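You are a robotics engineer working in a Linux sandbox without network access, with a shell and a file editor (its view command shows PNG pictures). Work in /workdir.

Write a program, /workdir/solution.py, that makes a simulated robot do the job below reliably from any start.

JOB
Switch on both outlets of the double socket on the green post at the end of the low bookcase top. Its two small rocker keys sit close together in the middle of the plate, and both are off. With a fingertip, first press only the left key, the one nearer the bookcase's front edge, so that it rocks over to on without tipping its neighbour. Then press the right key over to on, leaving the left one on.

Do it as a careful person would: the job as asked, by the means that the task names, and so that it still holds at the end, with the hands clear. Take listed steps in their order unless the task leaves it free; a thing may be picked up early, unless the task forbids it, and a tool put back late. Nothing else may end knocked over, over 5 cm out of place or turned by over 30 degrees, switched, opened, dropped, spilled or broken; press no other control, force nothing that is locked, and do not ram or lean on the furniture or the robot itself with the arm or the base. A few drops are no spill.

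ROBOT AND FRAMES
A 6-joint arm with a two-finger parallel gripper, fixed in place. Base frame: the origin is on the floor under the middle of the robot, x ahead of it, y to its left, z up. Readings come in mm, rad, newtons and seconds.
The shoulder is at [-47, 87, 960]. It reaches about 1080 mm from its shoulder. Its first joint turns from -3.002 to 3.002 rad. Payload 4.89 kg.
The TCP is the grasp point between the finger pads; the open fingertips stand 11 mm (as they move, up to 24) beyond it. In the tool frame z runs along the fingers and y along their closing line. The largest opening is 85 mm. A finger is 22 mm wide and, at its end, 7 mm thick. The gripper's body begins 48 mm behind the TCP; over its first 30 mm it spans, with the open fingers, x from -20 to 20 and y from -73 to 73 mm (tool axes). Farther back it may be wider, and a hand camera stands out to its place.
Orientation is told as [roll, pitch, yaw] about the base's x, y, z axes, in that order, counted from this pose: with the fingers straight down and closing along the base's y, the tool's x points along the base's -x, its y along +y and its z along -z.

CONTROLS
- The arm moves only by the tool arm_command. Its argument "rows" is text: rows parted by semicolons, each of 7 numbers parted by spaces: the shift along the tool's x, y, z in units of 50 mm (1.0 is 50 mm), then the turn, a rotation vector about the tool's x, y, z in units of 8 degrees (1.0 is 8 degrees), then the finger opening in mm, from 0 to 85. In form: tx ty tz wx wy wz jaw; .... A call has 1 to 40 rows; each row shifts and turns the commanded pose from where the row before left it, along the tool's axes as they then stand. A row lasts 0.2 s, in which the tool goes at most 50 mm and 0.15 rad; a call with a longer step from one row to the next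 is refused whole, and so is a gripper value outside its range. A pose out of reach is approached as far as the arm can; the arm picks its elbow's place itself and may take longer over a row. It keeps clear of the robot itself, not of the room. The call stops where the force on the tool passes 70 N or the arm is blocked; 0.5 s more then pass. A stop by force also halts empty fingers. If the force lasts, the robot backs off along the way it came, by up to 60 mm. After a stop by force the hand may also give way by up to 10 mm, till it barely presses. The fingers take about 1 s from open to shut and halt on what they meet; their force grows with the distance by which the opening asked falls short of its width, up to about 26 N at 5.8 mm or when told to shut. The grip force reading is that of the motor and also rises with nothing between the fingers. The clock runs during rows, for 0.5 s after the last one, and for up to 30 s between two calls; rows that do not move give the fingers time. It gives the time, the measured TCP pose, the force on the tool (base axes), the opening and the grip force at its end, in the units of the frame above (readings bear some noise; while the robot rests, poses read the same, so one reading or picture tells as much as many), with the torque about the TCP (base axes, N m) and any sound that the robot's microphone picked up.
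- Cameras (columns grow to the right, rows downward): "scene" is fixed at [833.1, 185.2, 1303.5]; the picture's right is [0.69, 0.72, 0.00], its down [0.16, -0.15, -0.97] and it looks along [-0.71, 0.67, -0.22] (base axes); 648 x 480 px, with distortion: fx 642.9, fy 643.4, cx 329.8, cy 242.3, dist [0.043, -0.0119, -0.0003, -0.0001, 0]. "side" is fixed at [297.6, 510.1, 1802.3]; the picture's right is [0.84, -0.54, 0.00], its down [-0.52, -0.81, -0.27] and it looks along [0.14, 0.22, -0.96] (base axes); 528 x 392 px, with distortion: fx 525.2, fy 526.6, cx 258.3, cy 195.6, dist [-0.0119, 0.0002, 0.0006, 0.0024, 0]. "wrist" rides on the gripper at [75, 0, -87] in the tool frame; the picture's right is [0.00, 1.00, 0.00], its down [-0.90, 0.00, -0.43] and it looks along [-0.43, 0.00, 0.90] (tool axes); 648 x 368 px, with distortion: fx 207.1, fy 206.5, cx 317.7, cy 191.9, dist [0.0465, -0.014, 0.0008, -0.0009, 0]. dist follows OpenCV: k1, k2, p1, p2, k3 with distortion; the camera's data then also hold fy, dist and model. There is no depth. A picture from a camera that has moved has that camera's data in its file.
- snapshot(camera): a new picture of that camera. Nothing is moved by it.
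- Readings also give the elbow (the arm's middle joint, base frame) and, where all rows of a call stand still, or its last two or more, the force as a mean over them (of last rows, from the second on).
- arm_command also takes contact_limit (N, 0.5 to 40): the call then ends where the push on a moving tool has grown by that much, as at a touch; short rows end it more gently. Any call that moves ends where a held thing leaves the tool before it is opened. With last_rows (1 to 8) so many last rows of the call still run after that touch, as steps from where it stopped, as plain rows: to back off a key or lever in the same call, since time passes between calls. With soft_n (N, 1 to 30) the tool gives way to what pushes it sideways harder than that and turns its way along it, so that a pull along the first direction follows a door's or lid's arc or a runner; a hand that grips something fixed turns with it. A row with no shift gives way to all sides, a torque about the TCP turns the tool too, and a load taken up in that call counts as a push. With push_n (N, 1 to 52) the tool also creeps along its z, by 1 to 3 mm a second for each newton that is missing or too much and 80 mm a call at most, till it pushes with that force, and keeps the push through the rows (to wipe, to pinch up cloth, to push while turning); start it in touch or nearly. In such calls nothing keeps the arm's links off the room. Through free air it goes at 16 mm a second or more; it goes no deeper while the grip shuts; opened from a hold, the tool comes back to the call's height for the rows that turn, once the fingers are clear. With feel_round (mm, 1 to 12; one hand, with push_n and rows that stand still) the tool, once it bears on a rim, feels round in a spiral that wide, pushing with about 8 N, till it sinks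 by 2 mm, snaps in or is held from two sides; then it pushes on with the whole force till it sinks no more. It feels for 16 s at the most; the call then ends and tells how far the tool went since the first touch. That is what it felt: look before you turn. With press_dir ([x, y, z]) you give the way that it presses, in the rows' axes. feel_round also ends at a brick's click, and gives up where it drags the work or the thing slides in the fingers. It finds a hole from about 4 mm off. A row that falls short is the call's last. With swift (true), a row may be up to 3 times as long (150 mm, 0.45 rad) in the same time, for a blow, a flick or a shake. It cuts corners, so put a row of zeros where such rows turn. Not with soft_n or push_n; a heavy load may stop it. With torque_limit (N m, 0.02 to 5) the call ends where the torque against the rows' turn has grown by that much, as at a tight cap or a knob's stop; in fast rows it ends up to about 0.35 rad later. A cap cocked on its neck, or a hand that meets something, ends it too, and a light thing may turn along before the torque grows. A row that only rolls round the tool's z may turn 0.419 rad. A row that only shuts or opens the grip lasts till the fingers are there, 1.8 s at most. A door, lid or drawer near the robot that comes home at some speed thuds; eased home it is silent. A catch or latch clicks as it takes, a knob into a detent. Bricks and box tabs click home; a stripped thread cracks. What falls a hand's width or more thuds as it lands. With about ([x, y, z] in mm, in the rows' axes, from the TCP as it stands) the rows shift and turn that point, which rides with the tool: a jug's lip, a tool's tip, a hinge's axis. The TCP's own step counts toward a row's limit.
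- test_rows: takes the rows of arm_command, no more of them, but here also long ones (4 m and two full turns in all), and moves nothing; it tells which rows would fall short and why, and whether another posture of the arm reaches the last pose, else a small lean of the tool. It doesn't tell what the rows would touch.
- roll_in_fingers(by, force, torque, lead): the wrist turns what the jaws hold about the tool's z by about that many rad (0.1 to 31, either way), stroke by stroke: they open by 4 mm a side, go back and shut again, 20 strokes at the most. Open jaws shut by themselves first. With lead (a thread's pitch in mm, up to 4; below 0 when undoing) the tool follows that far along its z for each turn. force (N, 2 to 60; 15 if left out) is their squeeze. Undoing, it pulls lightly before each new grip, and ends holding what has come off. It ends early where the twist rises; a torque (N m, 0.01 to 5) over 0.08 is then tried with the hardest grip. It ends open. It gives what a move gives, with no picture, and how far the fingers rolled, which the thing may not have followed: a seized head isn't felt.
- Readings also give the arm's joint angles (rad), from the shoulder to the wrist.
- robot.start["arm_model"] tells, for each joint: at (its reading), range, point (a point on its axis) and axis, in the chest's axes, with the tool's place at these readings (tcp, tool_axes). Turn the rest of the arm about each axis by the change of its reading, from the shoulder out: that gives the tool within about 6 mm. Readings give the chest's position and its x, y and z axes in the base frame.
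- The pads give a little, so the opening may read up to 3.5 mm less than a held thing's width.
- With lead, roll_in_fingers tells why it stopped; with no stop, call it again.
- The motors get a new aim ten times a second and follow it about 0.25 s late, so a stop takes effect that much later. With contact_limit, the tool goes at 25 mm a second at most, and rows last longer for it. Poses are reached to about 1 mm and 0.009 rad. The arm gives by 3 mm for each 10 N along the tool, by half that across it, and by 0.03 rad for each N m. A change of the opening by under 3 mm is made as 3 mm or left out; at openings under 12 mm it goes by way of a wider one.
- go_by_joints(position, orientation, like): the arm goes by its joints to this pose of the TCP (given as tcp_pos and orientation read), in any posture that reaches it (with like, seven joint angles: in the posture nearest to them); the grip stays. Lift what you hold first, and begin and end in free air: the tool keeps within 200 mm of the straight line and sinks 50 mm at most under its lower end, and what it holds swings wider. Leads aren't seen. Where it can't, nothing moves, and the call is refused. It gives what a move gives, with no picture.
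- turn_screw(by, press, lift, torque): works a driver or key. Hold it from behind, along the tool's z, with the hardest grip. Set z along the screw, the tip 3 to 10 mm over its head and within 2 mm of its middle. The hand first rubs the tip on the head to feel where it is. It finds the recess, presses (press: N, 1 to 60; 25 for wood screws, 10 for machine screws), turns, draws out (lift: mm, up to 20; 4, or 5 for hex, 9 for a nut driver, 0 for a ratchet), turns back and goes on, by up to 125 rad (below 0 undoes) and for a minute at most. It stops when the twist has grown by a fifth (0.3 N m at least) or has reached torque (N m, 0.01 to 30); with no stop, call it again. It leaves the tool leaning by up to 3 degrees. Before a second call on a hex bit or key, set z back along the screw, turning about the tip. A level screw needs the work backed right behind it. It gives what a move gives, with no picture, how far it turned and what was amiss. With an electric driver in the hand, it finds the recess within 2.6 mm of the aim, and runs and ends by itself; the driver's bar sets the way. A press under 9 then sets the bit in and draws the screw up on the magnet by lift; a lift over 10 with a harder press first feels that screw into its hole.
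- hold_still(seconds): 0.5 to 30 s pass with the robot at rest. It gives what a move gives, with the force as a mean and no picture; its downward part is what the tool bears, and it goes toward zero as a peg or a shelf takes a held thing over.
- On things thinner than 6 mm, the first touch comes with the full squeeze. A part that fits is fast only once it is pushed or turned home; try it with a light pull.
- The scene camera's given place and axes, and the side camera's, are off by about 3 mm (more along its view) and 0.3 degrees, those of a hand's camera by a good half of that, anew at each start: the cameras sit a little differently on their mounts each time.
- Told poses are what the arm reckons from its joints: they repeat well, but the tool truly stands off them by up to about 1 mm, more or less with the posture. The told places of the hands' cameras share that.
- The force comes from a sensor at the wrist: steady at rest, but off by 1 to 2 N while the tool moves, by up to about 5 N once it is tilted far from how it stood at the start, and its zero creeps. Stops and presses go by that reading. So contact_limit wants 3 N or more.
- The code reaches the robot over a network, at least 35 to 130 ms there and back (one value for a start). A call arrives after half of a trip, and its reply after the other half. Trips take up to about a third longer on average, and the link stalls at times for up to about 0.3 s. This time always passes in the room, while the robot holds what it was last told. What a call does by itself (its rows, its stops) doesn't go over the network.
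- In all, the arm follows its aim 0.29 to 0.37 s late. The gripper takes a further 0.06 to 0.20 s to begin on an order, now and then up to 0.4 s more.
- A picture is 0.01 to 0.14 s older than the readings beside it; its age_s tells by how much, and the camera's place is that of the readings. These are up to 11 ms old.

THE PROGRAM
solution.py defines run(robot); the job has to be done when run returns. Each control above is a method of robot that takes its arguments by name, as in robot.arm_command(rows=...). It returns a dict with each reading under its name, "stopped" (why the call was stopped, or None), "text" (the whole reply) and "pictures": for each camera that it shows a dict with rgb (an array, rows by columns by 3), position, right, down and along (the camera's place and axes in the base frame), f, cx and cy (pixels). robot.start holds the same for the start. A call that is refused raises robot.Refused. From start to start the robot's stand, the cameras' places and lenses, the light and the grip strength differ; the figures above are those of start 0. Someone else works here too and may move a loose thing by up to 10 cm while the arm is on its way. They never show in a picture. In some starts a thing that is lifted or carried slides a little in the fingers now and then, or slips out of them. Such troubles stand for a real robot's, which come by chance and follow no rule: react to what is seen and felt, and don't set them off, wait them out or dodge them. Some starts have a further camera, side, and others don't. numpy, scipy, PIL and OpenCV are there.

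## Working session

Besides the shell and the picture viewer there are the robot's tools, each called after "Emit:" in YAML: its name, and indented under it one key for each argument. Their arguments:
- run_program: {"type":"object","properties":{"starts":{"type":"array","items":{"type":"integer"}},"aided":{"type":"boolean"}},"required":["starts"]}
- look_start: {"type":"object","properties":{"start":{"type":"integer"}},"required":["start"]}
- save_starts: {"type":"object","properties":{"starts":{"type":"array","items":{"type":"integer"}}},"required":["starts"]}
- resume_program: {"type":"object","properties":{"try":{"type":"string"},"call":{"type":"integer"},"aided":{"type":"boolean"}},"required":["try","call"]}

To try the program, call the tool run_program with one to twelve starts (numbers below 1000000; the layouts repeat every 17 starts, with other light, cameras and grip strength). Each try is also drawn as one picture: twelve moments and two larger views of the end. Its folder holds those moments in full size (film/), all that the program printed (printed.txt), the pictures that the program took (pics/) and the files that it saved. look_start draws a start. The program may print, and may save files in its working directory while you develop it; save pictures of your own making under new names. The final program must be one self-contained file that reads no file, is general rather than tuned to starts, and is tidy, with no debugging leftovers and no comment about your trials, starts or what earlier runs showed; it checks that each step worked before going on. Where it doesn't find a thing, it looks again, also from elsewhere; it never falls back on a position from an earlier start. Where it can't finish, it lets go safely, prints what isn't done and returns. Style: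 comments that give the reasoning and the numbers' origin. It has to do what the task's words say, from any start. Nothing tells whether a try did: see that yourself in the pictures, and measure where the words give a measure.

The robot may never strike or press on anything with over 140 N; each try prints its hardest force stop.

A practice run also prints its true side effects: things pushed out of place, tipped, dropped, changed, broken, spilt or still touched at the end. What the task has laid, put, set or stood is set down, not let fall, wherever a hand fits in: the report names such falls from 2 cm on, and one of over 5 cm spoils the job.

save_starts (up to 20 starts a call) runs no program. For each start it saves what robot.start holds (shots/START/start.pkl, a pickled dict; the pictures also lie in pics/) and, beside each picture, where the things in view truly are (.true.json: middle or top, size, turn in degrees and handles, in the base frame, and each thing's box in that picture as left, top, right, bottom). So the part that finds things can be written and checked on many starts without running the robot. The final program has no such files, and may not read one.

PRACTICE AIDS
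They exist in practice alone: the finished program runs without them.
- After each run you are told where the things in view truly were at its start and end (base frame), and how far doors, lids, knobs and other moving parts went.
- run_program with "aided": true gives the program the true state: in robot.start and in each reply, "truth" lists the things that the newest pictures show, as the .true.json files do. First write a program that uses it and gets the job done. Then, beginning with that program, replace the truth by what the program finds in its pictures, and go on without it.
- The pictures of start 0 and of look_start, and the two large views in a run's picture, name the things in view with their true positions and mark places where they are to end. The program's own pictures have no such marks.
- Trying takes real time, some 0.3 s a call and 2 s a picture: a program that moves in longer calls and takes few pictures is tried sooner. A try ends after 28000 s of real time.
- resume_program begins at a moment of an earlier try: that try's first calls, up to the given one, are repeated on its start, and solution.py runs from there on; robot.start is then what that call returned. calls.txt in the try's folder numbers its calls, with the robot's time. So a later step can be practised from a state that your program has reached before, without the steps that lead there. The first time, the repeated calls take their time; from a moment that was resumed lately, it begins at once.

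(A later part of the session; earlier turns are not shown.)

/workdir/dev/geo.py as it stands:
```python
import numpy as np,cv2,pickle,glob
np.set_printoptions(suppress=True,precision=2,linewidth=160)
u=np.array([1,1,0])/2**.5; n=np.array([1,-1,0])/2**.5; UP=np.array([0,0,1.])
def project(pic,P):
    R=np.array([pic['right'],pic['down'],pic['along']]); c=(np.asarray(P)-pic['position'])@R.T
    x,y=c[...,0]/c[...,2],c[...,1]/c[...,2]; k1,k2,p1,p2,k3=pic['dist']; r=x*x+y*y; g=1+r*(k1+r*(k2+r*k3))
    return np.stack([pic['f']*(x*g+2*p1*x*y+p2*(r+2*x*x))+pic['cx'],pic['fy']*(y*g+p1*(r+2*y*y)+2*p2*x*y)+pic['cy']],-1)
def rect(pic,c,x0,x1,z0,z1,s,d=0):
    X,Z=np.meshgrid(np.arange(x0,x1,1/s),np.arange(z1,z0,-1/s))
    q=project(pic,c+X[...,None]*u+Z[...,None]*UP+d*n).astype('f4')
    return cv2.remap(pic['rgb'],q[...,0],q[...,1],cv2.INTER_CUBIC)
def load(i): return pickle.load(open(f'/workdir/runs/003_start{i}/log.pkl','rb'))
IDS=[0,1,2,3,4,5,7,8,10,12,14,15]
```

```bash
cd /workdir; cat > dev/main.py <<'E'
"""Switch on both keys of the double socket on the green post, the left one first.

The six dark pin slots give the socket's place, first roughly from a fixed camera,
then closely from the hand camera. The shut fingertips press the raised lower half
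of each key, and a look from the side tells which way the keys then lean.

Lengths are in mm. The socket's frame has its origin midway between the keys'
pivots, x to the right along the plate, y into the post and z up.
"""
import cv2
import numpy as np
from scipy import ndimage
from scipy.optimize import least_squares
from scipy.spatial import cKDTree
from scipy.spatial.transform import Rotation

# The socket, measured in close pictures: a 13 A twin plate of about 142 x 84 mm.
PLATE_Y = 0.7                       # its face lies just behind the pivots
SLOTS = np.array([[x, PLATE_Y, z] for x, z in [
    (-34.9, -15.3), (34.9, -15.3),                                  # earth pins
    (-45.9, -36.6), (-23.9, -36.6), (23.9, -36.6), (45.9, -36.6)]])  # neutral, live
KEYS = {"left": -11.0, "right": 11.0}   # x of each key, in the order of the job
KEY_HALF_WIDTH = 6.0
KEY_FACE = 5.5                      # the face stands this far before the pivot
KEY_LEAN = 9.0                      # degrees: -9 is off (lower end out), +9 is on

# The hand, in the tool frame. A finger is 22 mm wide and reaches 24 mm beyond the
# TCP when shut, so with the hand tilted down this edge of the tips touches first.
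TIP = np.array([11.0, 0.0, 24.0])
# The light side faces of the open pads, measured in the hand camera's pictures:
# their width, their spacing beyond the opening, and the middle of their rear ends.
PAD_WIDTH = 5.2
PAD_EXTRA_SPACING = 7.3
PAD_HEEL = np.array([10.9, 0.0, -25.8])
JAW_OPEN, JAW_SHUT = 85.0, 0.0

# The plate faces across the arm's reach, so a level hand would line up the wrist's
# axes. 30 degrees down avoids that and keeps the camera over 40 mm off the post.
TILT = np.radians(30.0)

# Places of the TCP in the socket's frame. The post's front edge is at x = -200, the
# panel behind the bookcase at about x = +200 and the bookcase top at z = -150.
OUTSIDE = np.array([-360.0, -170.0, 120.0])     # room to turn the hand
FAR_VIEWS = np.array([[0.0, -170, 20], [-50, -140, -10], [0, -130, -30]])
NEAR_VIEWS = np.array([[0.0, -60, -55], [-20, -70, -45], [15, -80, -50]])
SIDE_VIEWS = np.array([[-70.0, -55, -65], [-95, -65, -65], [-55, -55, -55]])

# A key is 22 mm tall, so its lower half is pressed at about its middle. Further
# tries go a little lower and higher, and never above the pivot.
PRESS_HEIGHTS = (-6.0, -8.5, -3.5, -6.0)
PRESS_OUTWARD = 1.0     # aim off the key's middle, away from its neighbour
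PRESS_FROM = 16.0       # the raised end is 7 mm before the pivot; this clears it
PRESS_TO = -2.0         # the key's stop is 4.5 mm before the pivot; the arm gives 3
PRESS_FORCE = 8.0       # N: a key goes over at about 3 N, the sensor errs by 2 N
GUARD_FORCE = 10.0      # N: ends a move near the plate at an unplanned touch

UP = np.array([0.0, 0.0, 1.0])
TOOL_DOWN = np.diag([-1.0, 1.0, -1.0])      # the tool's axes at orientation zero


class Trouble(Exception):
    """A step has failed in a way that trying it again does not mend."""


class Socket:
    """The socket's frame in the base frame. The post is upright, so yaw suffices."""

    def __init__(self, origin, yaw):
        self.origin = np.asarray(origin, float)
        self.yaw = float(yaw)
        self.axes = Rotation.from_euler("z", self.yaw).as_matrix()

    def to_base(self, points):
        return self.origin + np.asarray(points) @ self.axes.T

    def hand_axes(self, tilt=TILT):
        """Tool axes that point at the plate, tilted down, with the camera on top."""
        inward = self.axes[:, 1]
        x = inward * np.sin(tilt) + UP * np.cos(tilt)
        z = inward * np.cos(tilt) - UP * np.sin(tilt)
        return np.column_stack([x, np.cross(z, x), z])


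class View:
    """A picture in grey, with its camera's model in the base frame."""

    def __init__(self, picture, position=None):
        self.grey = picture["rgb"].astype(np.float32).mean(axis=2)
        self.position = np.asarray(picture["position"] if position is None else position, float)
        self.axes = np.array([picture[name] for name in ("right", "down", "along")], float)
        self.focal = np.array([picture["f"], picture.get("fy", picture["f"])], float)
        self.centre = np.array([picture["cx"], picture["cy"]], float)
        self.dist = np.asarray(picture.get("dist", np.zeros(5)), float)

    def project(self, points):
        local = (points - self.position) @ self.axes.T
        depth = np.maximum(local[..., 2], 1.0)
        x, y = local[..., 0] / depth, local[..., 1] / depth
        k1, k2, p1, p2, k3 = self.dist
        r2 = x * x + y * y
        radial = 1 + r2 * (k1 + r2 * (k2 + r2 * k3))
        bent = np.stack([x * radial + 2 * p1 * x * y + p2 * (r2 + 2 * x * x),
                         y * radial + 2 * p2 * x * y + p1 * (r2 + 2 * y * y)], axis=-1)
        return bent * self.focal + self.centre

    def rays(self, pixels):
        bent = ((pixels - self.centre) / self.focal).reshape(-1, 1, 2)
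        flat = cv2.undistortPoints(bent, np.eye(3), self.dist).reshape(-1, 2)
        return np.column_stack([flat, np.ones(len(flat))]) @ self.axes

    def sample(self, points):
        """Log brightness at these points, so that contrasts don't depend on the light."""
        pixels = self.project(points)
        values = ndimage.map_coordinates(self.grey, [pixels[..., 1], pixels[..., 0]],
                                         order=1, mode="nearest")
        return np.log(values + 5.0)


# ---------------------------------------------------------------- seeing

def dark_spots(view, contrast):
    """Middles of small patches that are darker than their surround by this share."""
    grey = cv2.GaussianBlur(view.grey, (0, 0), 0.6)
    surround = cv2.medianBlur(grey.astype(np.uint8), 21) + 0.5
    darkness = 1.0 - grey / surround
    labels, count = ndimage.label(darkness > contrast)
    areas = np.bincount(labels.ravel(), minlength=count + 1)[1:]
    wanted = 1 + np.flatnonzero((areas >= 2) & (areas <= 300))
    # The cap keeps a slot's lit inner wall from pulling its middle aside.
    middles = ndimage.center_of_mass(np.minimum(darkness, 0.5), labels, wanted)
    return np.array(middles).reshape(-1, 2)[:, ::-1]


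def socket_guesses(view, spots):
    """Poses that put at least five slots on dark spots, the best first.

    Two spots taken as a level pair of slots of known spacing fix a pose. Three
    separate pairs are tried, so that one hidden or glinting slot does no harm.
    """
    rays = view.rays(spots)
    a, b = np.nonzero(rays[:, None, 2] * rays[None, :, 2] > 1e-4)
    span = rays[b] * (rays[a, 2] / rays[b, 2])[:, None] - rays[a]
    length = np.linalg.norm(span, axis=1) + 1e-9
    right = span / length[:, None]
    inward = np.cross(UP, right)
    # The camera has to see the plate's front, within 70 degrees of face on.
    facing = np.sum(inward * rays[a], axis=1) / np.linalg.norm(rays[a, :2], axis=1) > 0.34
    tree, guesses = cKDTree(spots), []
    for first, second in ((0, 1), (2, 5), (3, 4)):
        depth = (SLOTS[second, 0] - SLOTS[first, 0]) / length
        place = view.position + rays[a] * depth[:, None]
        scale = view.focal[0] / depth           # pixels per mm
        # Under 0.3 px/mm a slot is too small to see; 1300 mm is beyond the arm.
        keep = facing & (scale > 0.3) & (depth > 50) & (np.hypot(*place[:, :2].T) < 1300)
        if not keep.any():
            continue
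        axes = np.stack([right[keep], inward[keep], np.tile(UP, (keep.sum(), 1))], axis=1)
        origins = place[keep] - SLOTS[first] @ axes
        misses = tree.query(view.project(origins[:, None] + SLOTS @ axes))[0] / scale[keep, None]
        for i in np.flatnonzero((misses < 3.0).sum(axis=1) >= 5):
            yaw = np.arctan2(axes[i, 0, 1], axes[i, 0, 0])
            guesses.append((np.minimum(misses[i], 3.0).sum(), Socket(origins[i], yaw)))
    return [socket for _, socket in sorted(guesses, key=lambda guess: guess[0])]


def fit_socket(view, spots, guess):
    """The pose that best lays the slots on their spots, or None if they don't fit."""
    scale = view.focal[0] / ((guess.origin - view.position) @ view.axes[2])
    misses, nearest = cKDTree(spots).query(view.project(guess.to_base(SLOTS)))
    seen = misses < 3.0 * scale

    def errors(pose):
        slots = Socket(pose[:3], pose[3]).to_base(SLOTS[seen])
        return (view.project(slots) - spots[nearest[seen]]).ravel()

    fit = least_squares(errors, [*guess.origin, guess.yaw], x_scale=[1, 1, 1, 0.01],
                        loss="soft_l1", f_scale=0.5)
    # A spot's middle is good to about 0.3 px, a slot's lit wall shifts it 0.3 mm.
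    if np.sqrt(np.mean(fit.fun ** 2)) > 0.5 + 0.3 * scale:
        return None
    return Socket(fit.x[:3], fit.x[3])


def looks_like_plate(view, socket):
    """Leaves and grain also make six spots, but not on an even, light plate."""
    def brightness(places):
        return view.sample(socket.to_base([[x, PLATE_Y, z] for x, z in places]))

    blank = brightness([(x, z) for x in (-60, -50, 50, 60) for z in (0, -10, -20)]
                       + [(x, z) for x in range(-60, 61, 10) for z in (-27, -50)])
    post = brightness([(x, z) for x in (-84, 84) for z in range(-55, 11, 5)]
                      + [(x, -76) for x in range(-60, 61, 10)])
    level = np.median(blank)
    slots = view.sample(socket.to_base(SLOTS))
    return (np.median(np.abs(blank - level)) < 0.1 and level - np.median(post) > 0.1
            and level - np.median(slots) > 0.2)


def find_socket(view):
    """The socket's pose in this view, or None."""
    for contrast in (0.25, 0.15):       # the lower one for a blurred picture
        spots = dark_spots(view, contrast)
        if len(spots) < 5:
            continue
        for guess in socket_guesses(view, spots):
            if looks_like_plate(view, guess):
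                socket = fit_socket(view, spots, guess)
                if socket is not None:
                    return socket
    return None


def camera_mount(view, tcp, axes, opening):
    """The hand camera's true place in the tool frame from the open pads, or None.

    Its told place can be 4 mm off, as much as the whole margin on a key. Laid onto
    the plane of the pads' sides, the picture shows them shifted and scaled by that
    error; their known spacing and rear ends undo it.
    """
    step = 0.1
    ys, zs = np.arange(-62, 62, step), np.arange(-38, -4, step)
    grid = np.stack(np.broadcast_arrays(PAD_HEEL[0], ys[None, :], zs[:, None]), axis=-1)
    flat = view.sample(tcp + grid @ axes.T)
    # Each side face is a light strip between dark parts: a rise, then a fall.
    slope = ndimage.gaussian_filter1d(flat[zs > -17].mean(axis=0), 5, order=1) / step
    strip = np.minimum(np.interp(ys - PAD_WIDTH / 2, ys, slope),
                       -np.interp(ys + PAD_WIDTH / 2, ys, slope))
    spacing = opening + PAD_EXTRA_SPACING
    heels = []
    for side in (-1, 1):
        i = np.argmax(np.where(np.abs(ys - side * spacing / 2) < 10, strip, -np.inf))
        along = flat[:, np.abs(ys - ys[i]) < 1.5].mean(axis=1)
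        rise = ndimage.gaussian_filter1d(along, 7, order=1) / step
        j = np.argmax(np.where(zs < -15, rise, -np.inf))
        if min(strip[i], rise[j]) < 0.08:       # per mm; a clear edge has over 0.2
            return None
        heels.append(np.array([PAD_HEEL[0], ys[i], zs[j]]))
    told = axes.T @ (view.position - tcp)
    mount = PAD_HEEL - (np.mean(heels, axis=0) - told) * spacing / (heels[1][1] - heels[0][1])
    level = abs(heels[0][2] - heels[1][2]) < 2.0
    return mount if level and np.linalg.norm(mount - told) < 12.0 else None


def key_is_on(view, socket, key_x):
    """Whether a key is on, from a view from the left; None if it can't be told.

    From there the right edge of the key's face stands out against the key's shadow,
    and its slant follows the key's lean. The lean that fits this edge best is taken.
    """
    leans = np.arange(-18.0, 18.1, 1.0)
    shifts = np.arange(-2.5, 2.51, 0.25)        # allows for the error of the pose
    along = np.linspace(-8.0, 7.0, 31)          # short of the rounded corners
    angle = np.radians(leans)[:, None, None]
    edge = np.stack(np.broadcast_arrays(
        key_x + KEY_HALF_WIDTH + shifts[None, :, None],
        -KEY_FACE * np.cos(angle) - along * np.sin(angle),
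        -KEY_FACE * np.sin(angle) + along * np.cos(angle)), axis=-1)
    across = np.array([0.6, 0.0, 0.0])          # about a pixel to each side
    drop = view.sample(socket.to_base(edge - across)) - view.sample(socket.to_base(edge + across))
    sharpness = drop.mean(axis=2).max(axis=1)
    lean = leans[np.argmax(sharpness)]
    if sharpness.max() < 0.05 or abs(abs(lean) - KEY_LEAN) > 6.0:
        return None
    return bool(lean > 0)


# ---------------------------------------------------------------- moving

class Arm:
    """Straight moves of the tool, and pictures with the hand camera's true place."""

    def __init__(self, robot):
        self.robot = robot
        self.reading = robot.start
        self.jaw = JAW_OPEN
        self.mount = None

    @property
    def tcp(self):
        return np.array(self.reading["tcp_pos"], float)

    @property
    def axes(self):
        return Rotation.from_euler("xyz", self.reading["orientation"]).as_matrix() @ TOOL_DOWN

    def send(self, rows, **options):
        text = "; ".join(" ".join(f"{value:.5f}" for value in (*row, self.jaw)) for row in rows)
        self.reading = self.robot.arm_command(rows=text, **options)
        return self.reading

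    def line(self, tcp, axes, step=35.0, **options):
        """One call along the straight line to a pose, well under the rows' limits."""
        shift, now = tcp - self.tcp, self.axes
        turn = Rotation.from_matrix(now.T @ axes).as_rotvec()
        count = int(np.clip(np.ceil(max(np.linalg.norm(shift) / step,
                                        np.linalg.norm(turn) / 0.12)), 1, 40))
        rows = []
        for _ in range(count):      # in the command's units of 50 mm and 8 degrees
            rows.append([*(now.T @ shift / count / 50.0), *(turn / count / np.radians(8.0))])
            now = now @ Rotation.from_rotvec(turn / count).as_matrix()
        return self.send(rows, **options)

    def move(self, tcp, axes, **options):
        """Go to a pose through free air, and make sure that the tool got there."""
        for _ in range(3):
            stopped = self.line(tcp, axes, **options)["stopped"]
            if stopped:
                raise Trouble(f"a move through free air was stopped: {stopped}")
            askew = Rotation.from_matrix(self.axes.T @ axes).magnitude()
            # Poses are reached to about 1 mm and 0.009 rad.
            if np.linalg.norm(tcp - self.tcp) < 2.5 and askew < 0.03:
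                return
        raise Trouble("the arm did not reach a pose on its way")

    def set_jaw(self, opening):
        self.jaw = opening
        for _ in range(2):
            # Seven still rows last 1.4 s; the fingers need about 1 s.
            if abs(self.send([[0.0] * 6] * 7)["gripper_width"] - opening) < 2.0:
                return
        raise Trouble("the fingers did not reach their opening")

    def view(self, camera):
        picture = self.robot.snapshot(camera=camera)["pictures"][camera]
        if camera == "wrist" and self.mount is not None:
            return View(picture, self.tcp + self.axes @ self.mount)
        return View(picture)

    def calibrate(self, view):
        if self.reading["gripper_width"] > JAW_OPEN - 2.0:
            self.mount = camera_mount(view, self.tcp, self.axes, self.reading["gripper_width"])


# ---------------------------------------------------------------- the job

class Job:
    def __init__(self, robot):
        self.robot = robot
        self.arm = Arm(robot)
        self.socket = None
        self.over_bookcase = False
        self.on = dict.fromkeys(KEYS, False)

    def go(self, place, **options):
        self.arm.move(self.socket.to_base(place), self.socket.hand_axes(), **options)

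    def search(self):
        """Find the socket from afar. The hand itself may be what hides it."""
        arm, cameras = self.arm, self.robot.start["pictures"]
        # The space between the hand and the robot's own column is known to be free.
        inward = -arm.tcp * [1, 1, 0] / np.hypot(*arm.tcp[:2])
        drawn_in = arm.tcp + inward * np.clip(np.hypot(*arm.tcp[:2]) - 400.0, 0.0, 150.0)
        axes = arm.axes

        def swung(angle, rise):
            turn = Rotation.from_euler("z", angle).as_matrix()
            return turn @ drawn_in + UP * rise, turn @ axes

        for pose in (None, swung(0.0, 100.0), swung(0.35, 100.0), swung(-0.35, 0.0)):
            if pose is not None:
                arm.move(*pose)
            for camera in sorted(cameras, key=lambda name: name != "scene"):
                self.socket = find_socket(View(cameras[camera]) if pose is None
                                          else arm.view(camera))
                if self.socket is not None:
                    return
        raise Trouble("the socket was not found")

    def approach(self):
        """Turn the hand in the open before the bookcase, then bring it in beside the post."""
        arm = self.arm
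        arm.calibrate(View(self.robot.start["pictures"]["wrist"]))
        self.search()
        for tilt in (np.pi / 2, TILT):
            arm.move(self.socket.to_base(OUTSIDE), self.socket.hand_axes(tilt))
            if arm.mount is None:
                arm.calibrate(arm.view("wrist"))
        if arm.mount is None:
            print("The pads were not seen clearly; using the hand camera's told place.")
        arm.set_jaw(JAW_SHUT)
        self.over_bookcase = True
        # A fixed camera is good to about 20 mm, the far view to about 5 mm.
        self.locate(FAR_VIEWS, within=60.0)
        self.locate(NEAR_VIEWS, within=15.0)

    def locate(self, places, within):
        """Measure the socket anew from the first of these places that shows it."""
        for place in places:
            self.go(place)
            found = find_socket(self.arm.view("wrist"))
            if found is not None and np.linalg.norm(found.origin - self.socket.origin) < within:
                self.socket = found
                return
        raise Trouble("the hand camera did not find the socket")

    def read_keys(self):
        """Each key's state as seen from the side; None where no view tells it."""
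        states = dict.fromkeys(KEYS)
        for place in SIDE_VIEWS:
            self.go(place)
            view = self.arm.view("wrist")
            socket = find_socket(view) or self.socket
            for name, x in KEYS.items():
                if states[name] is None:
                    states[name] = key_is_on(view, socket, x)
            if None not in states.values():
                break
        return states

    def press(self, name, height):
        """Push a key's lower half square to the plate. Tells whether it clicked."""
        arm, axes = self.arm, self.socket.hand_axes()
        x = KEYS[name] + np.sign(KEYS[name]) * PRESS_OUTWARD

        def tip_at(distance):
            return self.socket.to_base([x, -distance, height]) - axes @ TIP

        arm.move(tip_at(PRESS_FROM + 14.0), axes)
        arm.move(tip_at(PRESS_FROM), axes, contact_limit=GUARD_FORCE)
        # Rows of 1 mm make 5 mm/s, so the arm's lag of 0.3 s adds only some 4 N.
        reply = arm.line(tip_at(PRESS_TO), axes, step=1.0, contact_limit=PRESS_FORCE)
        # Straight back, so that the tips are clear of both keys before they go sideways.
        arm.move(tip_at(PRESS_FROM + 14.0), axes)
        return "click" in reply["text"]

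    def switch_on(self, name):
        """Press until the key is seen to be on. A second press there can't undo it."""
        for attempt, height in enumerate(PRESS_HEIGHTS):
            if attempt:
                self.locate(NEAR_VIEWS, within=15.0)
            clicked = self.press(name, height)
            for key, state in self.read_keys().items():
                if state is not None:
                    self.on[key] = state
                elif key == name:
                    self.on[key] = clicked
            if self.on[name]:
                return
        raise Trouble(f"the {name} key did not go over")

    def withdraw(self):
        """Straight away from the post first, then out over the bookcase's front edge."""
        if not self.over_bookcase:
            return
        place = (self.arm.tcp - self.socket.origin) @ self.socket.axes
        self.arm.move(self.socket.to_base([place[0], OUTSIDE[1], place[2]]), self.arm.axes)
        self.go(OUTSIDE)


def run(robot):
    job = Job(robot)
    try:
        job.approach()
        for name in KEYS:
            job.switch_on(name)
    except (Trouble, robot.Refused) as trouble:
        print(f"Could not finish: {trouble}.")
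    try:
        job.withdraw()
    except (Trouble, robot.Refused) as trouble:
        print(f"The hand is not fully withdrawn: {trouble}.")
    missing = [name for name in KEYS if not job.on[name]]
    print(f"Not switched on: {' and '.join(missing)} key." if missing else "Both keys are on.")
E
cat > dev/t1.py <<'E'
import sys,glob,json,time,pickle; sys.path.insert(0,'dev')
import numpy as np, main as S
np.set_printoptions(suppress=True,precision=1,linewidth=160)
errs=[];ms=[]
for d in sorted(glob.glob('shots/*'),key=lambda s:int(s.split('/')[1])):
    s=pickle.load(open(d+'/start.pkl','rb')); T=json.load(open(d+'/pics/000_scene.true.json'))['things']
    c=np.mean([t['pivot'] for t in T],0) if len(T)==2 else np.zeros(3)
    t0=time.time(); k=S.find_socket(S.View(s['pictures']['scene'])); dt=time.time()-t0
    class R: start=s
    A=S.Arm(R); A.calibrate(S.View(s['pictures']['wrist']))
    o=[(cam,S.find_socket(S.View(p))) for cam,p in s['pictures'].items() if cam!='scene']
    o=[(cam,x.origin-c) for cam,x in o if x]
    loc=(A.tcp-c)@S.Socket(c,np.pi/4).axes
    if k is None: print(d,'NONE',len(T),dt); continue
    e=np.r_[(k.origin-c)@k.axes,np.degrees(k.yaw)-45]; errs.append([*e,dt,*loc])
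    if A.mount is None: print(d,'no mount')
    else: ms.append(A.mount-[75,0,-87])
    if o or np.linalg.norm(e[:3])>20 or abs(e[3])>4 or len(s['pictures'])<3: print(d,e,o,list(s['pictures']))
errs=np.array(errs); print(len(errs),errs.mean(0),errs.std(0),errs.min(0),errs.max(0),sep='\n'); ms=np.array(ms); print(ms.mean(0),ms.std(0),abs(ms).max(0))
E
python3 dev/t1.py
```

```text
shots/2 [-1.  -9.   4.9  0.4] [('side', array([  71.3, -281.4,  606.1]))] ['scene', 'wrist', 'side']
shots/3 [ 2.  -0.5  6.1 -1.6] [('wrist', array([-301.3, -285.7,  205.2]))] ['scene', 'wrist', 'side']
shots/4 [-4.4 -7.7  6.1  0.5] [('side', array([ 131.7, -119.3,  431.5]))] ['scene', 'wrist', 'side']
shots/9 [-3.  -7.3  9.5  0.4] [('side', array([136.6, -52.4, 165.5]))] ['scene', 'wrist', 'side']
shots/11 [ 1.  -4.8  0.1 -0.3] [('side', array([ 125.2, -180.1,  290.4]))] ['scene', 'wrist', 'side']
shots/12 [-0.2 -3.1  3.6 -1.1] [('side', array([ 119.5, -235.1,  482.9]))] ['scene', 'wrist', 'side']
shots/14 [-3.  -2.2 -3.8  0.7] [('wrist', array([  2.6,   6.6, -14.9])), ('side', array([197.8, -92. , 182.9]))] ['scene', 'wrist', 'side']
shots/101 [-1.1 -1.7 -6.3  0.1] [('wrist', array([-0.6, -3.5, -1.2]))] ['scene', 'wrist', 'side']
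shots/102 [ 1.8 -2.2  4.7 -0.9] [('side', array([ 5.8, -0.8,  8.1]))] ['scene', 'wrist', 'side']
shots/104 [-5.1  1.5  6.8  0.5] [('side', array([  89.1, -133.4,  537.2]))] ['scene', 'wrist', 'side']
shots/105 [-3.6 -3.1  0.6  0.3] [('side', array([ 107.3, -134.6,  243.4]))] ['scene', 'wrist', 'side']
shots/106 [ 1.   1.1  3.4 -0.1] [('side', array([ 135. , -260.6,  436.9]))] ['scene', 'wrist', 'side']
shots/107 [-0.9  5.6 -2.1 -0.8] [('wrist', array([-132. , -485.9,  189.7])), ('side', array([ 117.3, -134.2,  533.9]))] ['scene', 'wrist', 'side']
shots/108 [-4.1 -9.6 -0.9  0. ] [('wrist', array([ 3.5,  9.5, -7. ])), ('side', array([ 110.3, -255.5,  526.3]))] ['scene', 'wrist', 'side']
shots/110 [-3.2 -2.3 -4.2 -0.4] [('wrist', array([-0.3, -3.1,  2.8])), ('side', array([ 143.8, -282.1,  457.5]))] ['scene', 'wrist', 'side']
shots/112 [-3.  -0.1 -0.9 -0.3] [('wrist', array([-1.1, -0. ,  1.7])), ('side', array([ 115.4, -117.1,  509.7]))] ['scene', 'wrist', 'side']
shots/114 [ 2.1 -4.3  6.7 -0.2] [('side', array([ 1.7, -2.4,  2.6]))] ['scene', 'wrist', 'side']
shots/116 [-4.   1.5  0.3  0.8] [('side', array([ 123.9, -266.3,  493.2]))] ['scene', 'wrist', 'side']
shots/121 [ 0.9 -3.2  3.9  0.5] [('wrist', array([-400.3, -308.3,  225. ]))] ['scene', 'wrist', 'side']
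shots/122 [-4.1 -3.5 -0.9  0.2] [('side', array([ 211.1, -120.1,   17.1]))] ['scene', 'wrist', 'side']
shots/123 [-6.1 -5.   0.1  0.2] [('side', array([ -45.1, -295. ,  642.6]))] ['scene', 'wrist', 'side']
shots/125 [ 0.5  4.6  0.3 -0.2] [('side', array([124.8, -64.9, 271.2]))] ['scene', 'wrist', 'side']
shots/126 [-2.9 -4.6 -2.5  0. ] [('side', array([ 128.1, -168. ,  158.3]))] ['scene', 'wrist', 'side']
shots/128 [-1.4  2.5  2.7  0.1] [('wrist', array([-307.7, -374.3,  163. ]))] ['scene', 'wrist', 'side']
shots/130 [-4.8  1.8 -0.6 -1.1] [('side', array([  73.5, -179.3,  500.9]))] ['scene', 'wrist', 'side']
shots/133 [-1.1 -2.8 -3.5 -0.2] [('wrist', array([ 0.8,  3.6, -2.2]))] ['scene', 'wrist', 'side']
shots/136 [-1.7  0.2  4.3 -0.3] [('side', array([ 138.3, -131.2,  478.4]))] ['scene', 'wrist', 'side']
shots/137 [-0.2 -3.8 -1.8  0.3] [('wrist', array([ 2.1,  0.9, -2.6]))] ['scene', 'wrist', 'side']
57
[  -1.    -1.8    2.    -0.1    0.1 -406.9 -198.3  203.3]
[  3.6   4.2   3.9   0.6   0.   88.3 189.6  33.9]
[  -9.3  -12.    -6.3   -1.6    0.  -629.5 -630.   151.1]
[   9.7    9.3   10.1    1.5    0.2 -229.9   92.1  256.7]
[-0.6  0.5  0.8] [1.2 1.  2.1] [3.  3.5 5.2]
```

```bash
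cd /workdir; python3 - <<'E'
import re
s=open('dev/main.py').read()
s=s.replace('''    # The camera has to see the plate's front, within 70 degrees of face on.
    facing = np.sum(inward * rays[a], axis=1) / np.linalg.norm(rays[a, :2], axis=1) > 0.34
''','''    # Seen over 60 degrees from face on, the pattern is too squashed to be trusted.
    facing = np.sum(inward * rays[a], axis=1) / np.linalg.norm(rays[a], axis=1) > 0.5
''')
s=s.replace('''    seen = misses < 3.0 * scale

''','''    seen = misses < 3.0 * scale
    if len(set(nearest[seen])) < 5:
        return None

''')
old=s[s.index('    blank = brightness('):s.index('def find_socket')]
new='''    blank = brightness([(x, z) for x in (-60, -50, 50, 60) for z in (0, -10, -20)]
                       + [(x, z) for x in range(-60, 61, 10) for z in (-27, -50)])
    level = np.median(blank)
    # The post is darker than the plate to its left, to its right and below it.
    post = [brightness([(x, z) for z in range(-55, -4, 5)]) for x in (-82, 82)]
    post.append(brightness([(x, -74) for x in range(-60, 61, 10)]))
    return (np.percentile(np.abs(blank - level), 75) < 0.15
            and all(level - np.median(side) > 0.08 for side in post)
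            and level - np.median(view.sample(socket.to_base(SLOTS))) > 0.2)


'''
s=s.replace(old,new)
open('dev/main.py','w').write(s)
E
python3 dev/t1.py
cat > dev/t2.py <<'E'
import sys; sys.path.insert(0,'dev')
from geo import *
import main as S
rng=np.random.default_rng(0)
def degrade(p,lvl):
    if not lvl: return p
    p=dict(p); im=cv2.GaussianBlur(p['rgb'].astype('f4'),(0,0),0.5*lvl)*rng.uniform(.5,1.5)
    p['rgb']=np.clip(im+rng.normal(0,2.5*lvl,im.shape[:2])[...,None],0,255).astype('u1'); return p
for lvl in (0,1,2):
  E={};bad=0;none=0;tot=0
  for i in IDS:
    D=load(i)
    class R: start=D['start']
    A=S.Arm(R); A.calibrate(S.View(degrade(D['start']['pictures']['wrist'],lvl)))
    if A.mount is None: print('nomount',i); continue
    for l in D['log']:
        t=l['tag']
        if t[:3] not in('far','nea','lef'): continue
        v=S.View(degrade(l['pic'],lvl),l['pose'][0]+l['pose'][1]@A.mount); k=S.find_socket(v)
        if k is None: print(lvl,i,t,'NONE'); continue
        E.setdefault(t[:3],[]).append(np.r_[(k.origin-D['c'])@k.axes,np.degrees(k.yaw)-45])
        if t[:3]=='lef':
            for j,x in enumerate((-11,11)):
                st=S.key_is_on(v,k,x); tot+=1
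                if st is None: none+=1
                elif st!=(int(t[-1])>j): bad+=1
  for t,e in E.items(): e=np.array(e); print(lvl,t,len(e),e.mean(0),e.std(0),abs(e).max(0))
  print('states',tot,'none',none,'bad',bad)
import json
for lvl in (1,2):
  miss=0;fp=0;e=[]
  for d in glob.glob('shots/*'):
    s=pickle.load(open(d+'/start.pkl','rb')); T=json.load(open(d+'/pics/000_scene.true.json'))['things']; c=np.mean([t['pivot'] for t in T],0)
    k=S.find_socket(S.View(degrade(s['pictures']['scene'],lvl)))
    if k is None: miss+=1
    else: e.append(np.linalg.norm(k.origin-c))
    for cam,p in s['pictures'].items():
        p=dict(degrade(p,lvl-1)); im=p['rgb'].copy(); q=project(p,c+np.array([[-60,0],[60,0],[60,-55],[-60,-55]])@np.array([u,UP])); cv2.fillConvexPoly(im,np.clip(q,-2000,2000).astype('i4'),(30,30,30)); p['rgb']=im
        k=S.find_socket(S.View(p))
        if k: fp+=1; print('FP',d,cam,k.origin-c)
  print('scene',lvl,'miss',miss,'maxerr',max(e),'fp',fp)
E
python3 dev/t2.py
```

```text
shots/1 NONE 2 0.6822404861450195
shots/2 NONE 2 0.7120811939239502
shots/7 NONE 2 0.34383225440979004
shots/9 NONE 2 0.24660873413085938
shots/11 NONE 2 0.3387460708618164
shots/13 NONE 2 0.25673604011535645
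shots/14 NONE 2 0.3061952590942383
shots/15 NONE 2 0.6725201606750488
shots/101 NONE 2 0.1997697353363037
shots/103 NONE 2 0.35793280601501465
shots/104 NONE 2 1.0505568981170654
shots/106 NONE 2 1.0247137546539307
shots/107 NONE 2 0.2751893997192383
shots/108 NONE 2 0.23191618919372559
shots/109 NONE 2 1.0565567016601562
shots/110 [-3.2 -2.3 -4.2 -0.4] [('wrist', array([-0.3, -3.1,  2.8]))] ['scene', 'wrist', 'side']
shots/112 NONE 2 0.1367495059967041
shots/113 NONE 2 0.8907334804534912
shots/114 NONE 2 0.5663001537322998
shots/115 NONE 2 0.4503917694091797
shots/116 NONE 2 0.23005223274230957
shots/117 NONE 2 0.41650867462158203
shots/122 NONE 2 0.39136552810668945
shots/123 NONE 2 0.24037981033325195
shots/124 NONE 2 0.19434309005737305
shots/125 NONE 2 0.35210108757019043
shots/126 NONE 2 0.49428510665893555
shots/128 NONE 2 0.19456171989440918
shots/129 NONE 2 0.7046818733215332
shots/130 NONE 2 0.6807162761688232
shots/131 NONE 2 0.5088634490966797
shots/132 NONE 2 0.4077110290527344
shots/135 NONE 2 0.35744380950927734
shots/136 NONE 2 0.20029091835021973
shots/137 NONE 2 0.837780237197876
shots/139 NONE 2 1.0728929042816162
22
[  -0.1   -2.9    2.5   -0.1    0.1 -429.5 -147.4  212.8]
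[  3.1   3.7   3.5   0.6   0.1  88.6 190.8  32. ]
[  -5.2  -12.    -4.2   -1.6    0.  -629.5 -630.   151.4]
[   7.7    6.9    9.6    0.6    0.3 -281.1   75.   254.3]
[-0.8  0.3  0.5] [1.  1.  1.8] [2.4 1.9 4.2]
0 1 far NONE
0 2 near1 NONE
0 3 left0 NONE
0 3 near2 NONE
0 4 near0 NONE
0 4 left0 NONE
0 4 near1 NONE
0 4 near2 NONE
0 7 far NONE
0 7 left0 NONE
0 7 left1 NONE
0 7 left2 NONE
0 far 10 [-0.3   1.12 -0.41 -0.17] [0.77 0.74 0.9  0.32] [2.06 2.39 2.37 0.66]
0 nea 31 [-0.22  0.25 -0.18 -0.09] [0.53 0.76 0.43 0.24] [1.39 1.91 1.14 0.63]
0 lef 31 [-0.6   0.03  0.01 -0.01] [0.47 0.95 0.69 0.26] [1.27 1.85 1.47 0.57]
states 62 none 0 bad 0
1 1 far NONE
1 1 left2 NONE
1 3 left0 NONE
1 3 left2 NONE
1 4 near0 NONE
1 4 near1 NONE
1 4 near2 NONE
1 7 far NONE
1 7 left0 NONE
1 7 left1 NONE
1 7 left2 NONE
1 far 10 [-0.29  1.1  -0.37 -0.18] [0.76 0.83 0.83 0.35] [1.99 2.83 2.26 0.68]
1 nea 33 [-0.17  0.26 -0.19 -0.1 ] [0.54 0.74 0.41 0.24] [1.41 1.92 1.15 0.63]
1 lef 30 [-0.63  0.09  0.06  0.01] [0.46 0.95 0.73 0.27] [1.28 1.9  1.44 0.57]
states 60 none 0 bad 0
2 3 left0 NONE
2 3 near1 NONE
2 3 left1 NONE
2 3 left2 NONE
2 4 near0 NONE
2 4 left0 NONE
2 4 near1 NONE
2 4 near2 NONE
2 7 far NONE
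2 7 left0 NONE
2 7 left1 NONE
2 far 11 [-0.32  0.99 -0.41 -0.13] [0.73 0.73 0.87 0.28] [2.03 1.95 2.1  0.64]
2 nea 32 [-0.21  0.4  -0.32 -0.08] [0.56 0.74 0.42 0.25] [1.39 2.02 1.4  0.59]
2 lef 30 [-0.69  0.14 -0.02  0.02] [0.45 0.94 0.71 0.28] [1.46 1.85 1.47 0.57]
states 60 none 0 bad 0
scene 1 miss 28 maxerr 12.328406995576255 fp 0
scene 2 miss 21 maxerr 21.48545718942401 fp 0
```

```bash
cd /workdir; cat > dev/t3.py <<'E'
import sys,json; sys.path.insert(0,'dev')
from geo import *
import main as S
def feats(view,socket):
    def b(places): return view.sample(socket.to_base([[x,.7,z] for x,z in places]))
    blank=b([(x, z) for x in (-60, -50, 50, 60) for z in (0, -10, -20)]+ [(x, z) for x in range(-60, 61, 10) for z in (-27, -50)])
    level=np.median(blank)
    zs=range(-55,-4,5); xs=range(-60,61,10)
    post=[b([(x,z) for z in zs]) for x in (-82,82)]+[b([(x,-74) for x in xs])]
    loc=[b([(s*64,z) for z in zs])-b([(s*79,z) for z in zs]) for s in(-1,1)]+[b([(x,-56) for x in xs])-b([(x,-70) for x in xs])]
    return [np.percentile(abs(blank-level),75),*[level-np.median(p) for p in post],*[np.median(l) for l in loc],level-np.median(view.sample(socket.to_base(S.SLOTS)))]
S.looks_like_plate0=S.looks_like_plate; S.looks_like_plate=lambda v,s:True
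F=[]
for d in glob.glob('shots/*'):
    s=pickle.load(open(d+'/start.pkl','rb')); T=json.load(open(d+'/pics/000_scene.true.json'))['things']; c=np.mean([t['pivot'] for t in T],0)
    v=S.View(s['pictures']['scene']); k=S.find_socket(v)
    if k is None or np.linalg.norm(k.origin-c)>25: print(d,'wrong'); continue
    F.append(feats(v,k))
print(np.percentile(F,[0,10,50,100],axis=0))
F=[]
for i in IDS:
    D=load(i)
    for l in D['log']:
        if l['tag'][:3] in('far','nea','lef'):
            v=S.View(l['pic']); k=S.find_socket(v)
            if k is None or np.linalg.norm(k.origin-D['c'])>25: print(i,l['tag'],'wrong'); continue
            F.append(feats(v,k))
print(np.percentile(F,[0,10,50,100],axis=0))
E
python3 dev/t3.py
```

```text
shots/139 wrong
[[ 0.08 -0.09  0.44  0.34  0.26  0.49  0.43  0.63]
 [ 0.1  -0.04  0.47  0.36  0.28  0.54  0.47  0.93]
 [ 0.14  0.06  0.53  0.39  0.34  0.61  0.5   1.26]
 [ 0.28  0.26  0.75  0.49  0.57  0.92  0.64  1.91]]
[[ 0.04 -0.03  0.25  0.2   0.15  0.29  0.25  0.66]
 [ 0.05  0.08  0.29  0.24  0.18  0.32  0.3   0.99]
 [ 0.08  0.12  0.49  0.3   0.23  0.42  0.34  1.17]
 [ 0.2   0.22  0.67  0.41  0.4   0.62  0.48  1.66]]
```

```bash
cd /workdir; python3 - <<'E'
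s=open('dev/main.py').read()
old=s[s.index('def looks_like_plate'):s.index('def find_socket')]
new='''def looks_like_plate(view, socket):
    """Leaves and shelf holes also make six spots, but not on a smooth, light plate.

    The light falls off across the plate, so only nearby places are compared.
    """
    def brightness(x, z):
        return view.sample(socket.to_base(np.stack(np.broadcast_arrays(x, PLATE_Y, z), axis=-1)))

    xs, zs = np.linspace(-60, 60, 13), np.linspace(-55, -5, 11)
    # Steps from the plate to the post at its left, right and lower rim: 0.15 or more.
    rims = (brightness(-64, zs) - brightness(-79, zs), brightness(64, zs) - brightness(79, zs),
            brightness(xs, -56) - brightness(xs, -70))
    grain = np.abs(brightness(xs, -46) - brightness(xs, -54))
    slots = brightness(SLOTS[:, 0], SLOTS[:, 2] - 11) - brightness(SLOTS[:, 0], SLOTS[:, 2])
    return (all(np.percentile(rim, 30) > 0.06 for rim in rims)
            and np.median(grain) < 0.15 and np.median(slots) > 0.2)


'''
s=s.replace(old,new)
open('dev/main.py','w').write(s)
E
python3 dev/t1.py; python3 dev/t2.py
```

```text
shots/137 [-0.2 -3.8 -1.8  0.3] [('wrist', array([ 2.1,  0.9, -2.6]))] ['scene', 'wrist', 'side']
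57
[  -1.    -1.8    2.    -0.1    0.1 -406.9 -198.3  203.3]
[  3.6   4.2   3.9   0.6   0.   88.3 189.6  33.9]
[  -9.3  -12.    -6.3   -1.6    0.  -629.5 -630.   151.1]
[   9.7    9.3   10.1    1.5    0.1 -229.9   92.1  256.7]
[-0.6  0.5  0.8] [1.2 1.  2.1] [3.  3.5 5.2]
0 far 12 [-0.26  0.93 -0.4  -0.16] [0.74 0.82 0.83 0.3 ] [2.06 2.39 2.37 0.66]
0 nea 36 [-0.19  0.22 -0.11 -0.08] [0.52 0.72 0.49 0.25] [1.39 1.91 1.14 0.63]
0 lef 36 [-0.54 -0.08 -0.02 -0.03] [0.48 0.93 0.7  0.26] [1.27 1.85 1.47 0.57]
states 72 none 0 bad 0
1 far 12 [-0.25  0.9  -0.35 -0.17] [0.72 0.9  0.77 0.33] [1.99 2.83 2.26 0.68]
1 nea 36 [-0.18  0.25 -0.12 -0.08] [0.52 0.71 0.46 0.25] [1.41 1.92 1.15 0.63]
1 lef 36 [-0.54 -0.07 -0.01 -0.03] [0.47 0.94 0.7  0.27] [1.28 1.9  1.44 0.57]
states 72 none 0 bad 0
2 far 12 [-0.25  0.9  -0.41 -0.14] [0.74 0.75 0.83 0.27] [2.03 1.95 2.1  0.64]
2 nea 36 [-0.2   0.37 -0.26 -0.06] [0.55 0.71 0.46 0.25] [1.39 2.02 1.4  0.59]
2 lef 36 [-0.58 -0.02 -0.07 -0.01] [0.51 0.94 0.71 0.28] [1.46 1.85 1.47 0.57]
states 72 none 0 bad 0
scene 1 miss 0 maxerr 14.72103863118233 fp 0
scene 2 miss 0 maxerr 24.411720158846094 fp 0
```

```bash
cd /workdir; ls dev; cat dev/main.py - > solution.py <<'E'


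def run(robot):
    job = Job(robot); job.approach()
    now = lambda: [t['now'] for t in job.arm.reading['truth']]
    out = []
    for h in (-1, -2, -3, -4, -8, -9, -10, -11, -12):
        c = job.press('left', h); s = now()
        out.append('%d:%s%s' % (h, 'ON' if s[0] > 8 else 'off', 'c' if c else ''))
        if s[0] > 0: job.press('left', 5.0)
        if now()[0] > 0: out.append('(no reset)'); break
    job.withdraw()
    print(' '.join(out))
E
```

```text
ba.pkl
ba.py
common.py
geo.py
k.png
m_a.png
m_b.png
main.py
mont.py
pad.py
pad2.py
pad3.py
s.png
t1.py
t2.py
t3.py
w.png
```

Emit:
run_program:
  starts: [0,2,3,12]
  aided: true

```text
start 0: the program ran to its end; ended at 128 s after 69 calls; force stops 0; side effects: none; picture: runs/006_start0/film.png
truly, at the start (base frame, mm): post socket first rocker middle [386.0, 800.0, 1006.0], turned to -9.0 degrees (shut -9.0, open 9.0); post socket second rocker middle [402.0, 816.0, 1006.0], turned to -9.0 degrees (shut -9.0, open 9.0)
truly, at the end (base frame, mm): post socket first rocker middle [386.0, 800.0, 1006.0], turned to -9.0 degrees (shut -9.0, open 9.0); post socket second rocker middle [402.0, 816.0, 1006.0], turned to -9.0 degrees (shut -9.0, open 9.0)
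truly, parts that move: post socket first rocker turns from -9 (shut) to 9 (open) degrees: -9 at the start, -9 to 9 on the way, -9 at the end; post socket second rocker turns from -9 (shut) to 9 (open) degrees: -9 at the start, -9 to -9 on the way, -9 at the end
-1:off -2:off -3:ONc -4:ONc -8:ONc -9:ONc -10:ONc -11:ONc -12:offc

start 2: the program ran to its end; ended at 119 s after 66 calls; force stops 0; side effects: none; picture: runs/006_start2/film.png
truly, at the start (base frame, mm): post socket first rocker middle [351.0, 835.0, 1006.0], turned to -9.0 degrees (shut -9.0, open 9.0); post socket second rocker middle [367.0, 851.0, 1006.0], turned to -9.0 degrees (shut -9.0, open 9.0)
truly, at the end (base frame, mm): post socket first rocker middle [351.0, 835.0, 1006.0], turned to -9.0 degrees (shut -9.0, open 9.0); post socket second rocker middle [367.0, 851.0, 1006.0], turned to -9.0 degrees (shut -9.0, open 9.0)
truly, parts that move: post socket first rocker turns from -9 (shut) to 9 (open) degrees: -9 at the start, -9 to 9 on the way, -9 at the end; post socket second rocker turns from -9 (shut) to 9 (open) degrees: -9 at the start, -9 to -9 on the way, -9 at the end
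-1:off -2:offc -3:ONc -4:ONc -8:ONc -9:ONc -10:ONc -11:offc -12:offc

start 3: the program ran to its end; ended at 130 s after 74 calls; force stops 0; side effects: none; picture: runs/006_start3/film.png
truly, at the start (base frame, mm): post socket first rocker middle [386.0, 800.0, 1006.0], turned to -9.0 degrees (shut -9.0, open 9.0); post socket second rocker middle [402.0, 816.0, 1006.0], turned to -9.0 degrees (shut -9.0, open 9.0)
truly, at the end (base frame, mm): post socket first rocker middle [386.0, 800.0, 1006.0], turned to -9.0 degrees (shut -9.0, open 9.0); post socket second rocker middle [402.0, 816.0, 1006.0], turned to -9.0 degrees (shut -9.0, open 9.0)
truly, parts that move: post socket first rocker turns from -9 (shut) to 9 (open) degrees: -9 at the start, -9 to 9 on the way, -9 at the end; post socket second rocker turns from -9 (shut) to 9 (open) degrees: -9 at the start, -9 to -9 on the way, -9 at the end
-1:off -2:ONc -3:ONc -4:ONc -8:ONc -9:ONc -10:ONc -11:ONc -12:offc

start 12: the program ran to its end; ended at 120 s after 64 calls; force stops 0; side effects: none; picture: runs/006_start12/film.png
truly, at the start (base frame, mm): post socket first rocker middle [351.0, 765.0, 1006.0], turned to -9.0 degrees (shut -9.0, open 9.0); post socket second rocker middle [366.0, 780.0, 1006.0], turned to -9.0 degrees (shut -9.0, open 9.0)
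truly, at the end (base frame, mm): post socket first rocker middle [351.0, 765.0, 1006.0], turned to -8.9 degrees (shut -9.0, open 9.0); post socket second rocker middle [366.0, 780.0, 1006.0], turned to -9.0 degrees (shut -9.0, open 9.0)
truly, parts that move: post socket first rocker turns from -9 (shut) to 9 (open) degrees: -9 at the start, -9 to 9 on the way, -8.9 at the end; post socket second rocker turns from -9 (shut) to 9 (open) degrees: -9 at the start, -9 to -9 on the way, -9 at the end
-1:off -2:off -3:ONc -4:ONc -8:ONc -9:ONc -10:offc -11:offc -12:offc
```

```bash
cd /workdir; python3 - <<'E'
s=open('dev/main.py').read()
old=s[s.index('# A key is 22 mm tall'):s.index('PRESS_OUTWARD =')]
new='''# A key is 22 mm tall. Within 3 mm of the pivot a push has too little lever, and
# beyond 10 mm it is at the key's end, so aim between. Further tries go to each side.
PRESS_HEIGHTS = (-6.0, -4.0, -8.0, -6.0)
'''
s=s.replace(old,new)
old=s[s.index("        # The space between the hand and"):s.index("        def swung")]
new='''        # Drawn in to 400 mm from the robot's column, the hand can swing clear of the
        # bookcase, whose front is 600 mm or more away.
        level = arm.tcp * [1, 1, 0]
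        drawn_in = arm.tcp - level * max(0.0, 1.0 - 400.0 / np.linalg.norm(level))
        axes = arm.axes

'''
s=s.replace(old,new)
old=s[s.index("    def switch_on"):s.index("    def withdraw")]
new='''    def switch_on(self):
        """Press the first key that isn't on, and look at both, until both are on."""
        heights = {name: list(PRESS_HEIGHTS) for name in KEYS}
        while self.still_off():
            name = self.still_off()[0]
            if not heights[name]:
                raise Trouble(f"the {name} key did not stay on")
            if len(heights[name]) < len(PRESS_HEIGHTS):
                self.locate(NEAR_VIEWS, within=15.0)
            clicked = self.press(name, heights[name].pop(0))
            # A key can click and still fall back, so what is seen counts first.
            for key, seen in self.read_keys().items():
                if seen is None:
                    if key == name:
                        self.on[key] = clicked
                        print(f"The {key} key was not seen clearly; going by its click.")
                    continue
                if key != name and seen != self.on[key]:
                    print(f"The {key} key tipped while the {name} one was pressed.")
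                self.on[key] = seen

    def still_off(self):
        return [name for name in KEYS if not self.on[name]]

'''
s=s.replace(old,new)
s=s.replace('''        for name in KEYS:
            job.switch_on(name)
''','''        job.switch_on()
''')
s=s.replace('''    missing = [name for name in KEYS if not job.on[name]]
''','''    missing = job.still_off()
''')
open('dev/main.py','w').write(s)
E
python3 - <<'E'
import pickle,glob,json,numpy as np
o=[]
for d in glob.glob('/workdir/shots/*'):
    s=pickle.load(open(d+'/start.pkl','rb')); T=json.load(open(d+'/pics/000_scene.true.json'))['things']; c=np.mean([t['pivot'] for t in T],0)
    p=np.array(s['tcp_pos'])-c; o.append((int(d.split('/')[-1]),round((p[0]+p[1])/2**.5),round((p[1]-p[0])/2**.5),round(p[2]),round(np.hypot(*s['tcp_pos'][:2]))))
print(sorted(o,key=lambda x:-x[1])[:6]); print(sorted(o,key=lambda x:-x[2])[:5]); print(sorted(o,key=lambda x:x[2])[:3]); print(sorted(o,key=lambda x:x[4])[:3])
E
cat dev/main.py - > solution.py <<'E'


def run(robot):
    global find_socket, camera_mount, PRESS_HEIGHTS
    T = robot.start['truth']; c = np.mean([t['pivot'] for t in T], 0)
    real, realm, log, n, m = find_socket, camera_mount, [], [0], [0]
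    def fake(view):
        k = real(view); n[0] += 1
        log.append('-' if k is None else '%.0f' % np.linalg.norm(k.origin - c))
        return None if n[0] <= 9 else k
    def fakem(*a):
        k = realm(*a); m[0] += 1
        log.append('M' + (str(np.round(k, 1)) if k is not None else '-'))
        return None if m[0] <= 2 else k
    find_socket, camera_mount = fake, fakem
    job = Job(robot); job.approach()
    for p in (*FAR_VIEWS, *NEAR_VIEWS):
        job.go(p); find_socket(job.arm.view('wrist'))
    def sides():
        for p in SIDE_VIEWS:
            job.go(p); v = job.arm.view('wrist'); k = find_socket(v) or job.socket
            log.append(str([key_is_on(v, k, x) for x in KEYS.values()]))
    sides()
    PRESS_HEIGHTS = (0.0, -6.0)
    job.switch_on(); sides(); job.withdraw()
    print(' '.join(log), job.on)
E
```

```text
[(7, -230, -370, 168, 575), (103, -239, -458, 154, 584), (129, -241, -337, 153, 560), (137, -270, -292, 161, 530), (110, -281, -291, 151, 571), (109, -299, -546, 154, 560)]
[(123, -526, 92, 257, 474), (127, -629, 75, 230, 474), (115, -588, 69, 163, 490), (120, -454, 29, 236, 474), (138, -556, 27, 210, 474)]
[(134, -331, -630, 172, 592), (113, -432, -568, 216, 474), (109, -299, -546, 154, 560)]
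[(130, -473, -436, 210, 388), (8, -529, -126, 252, 389), (108, -421, -245, 224, 432)]
```

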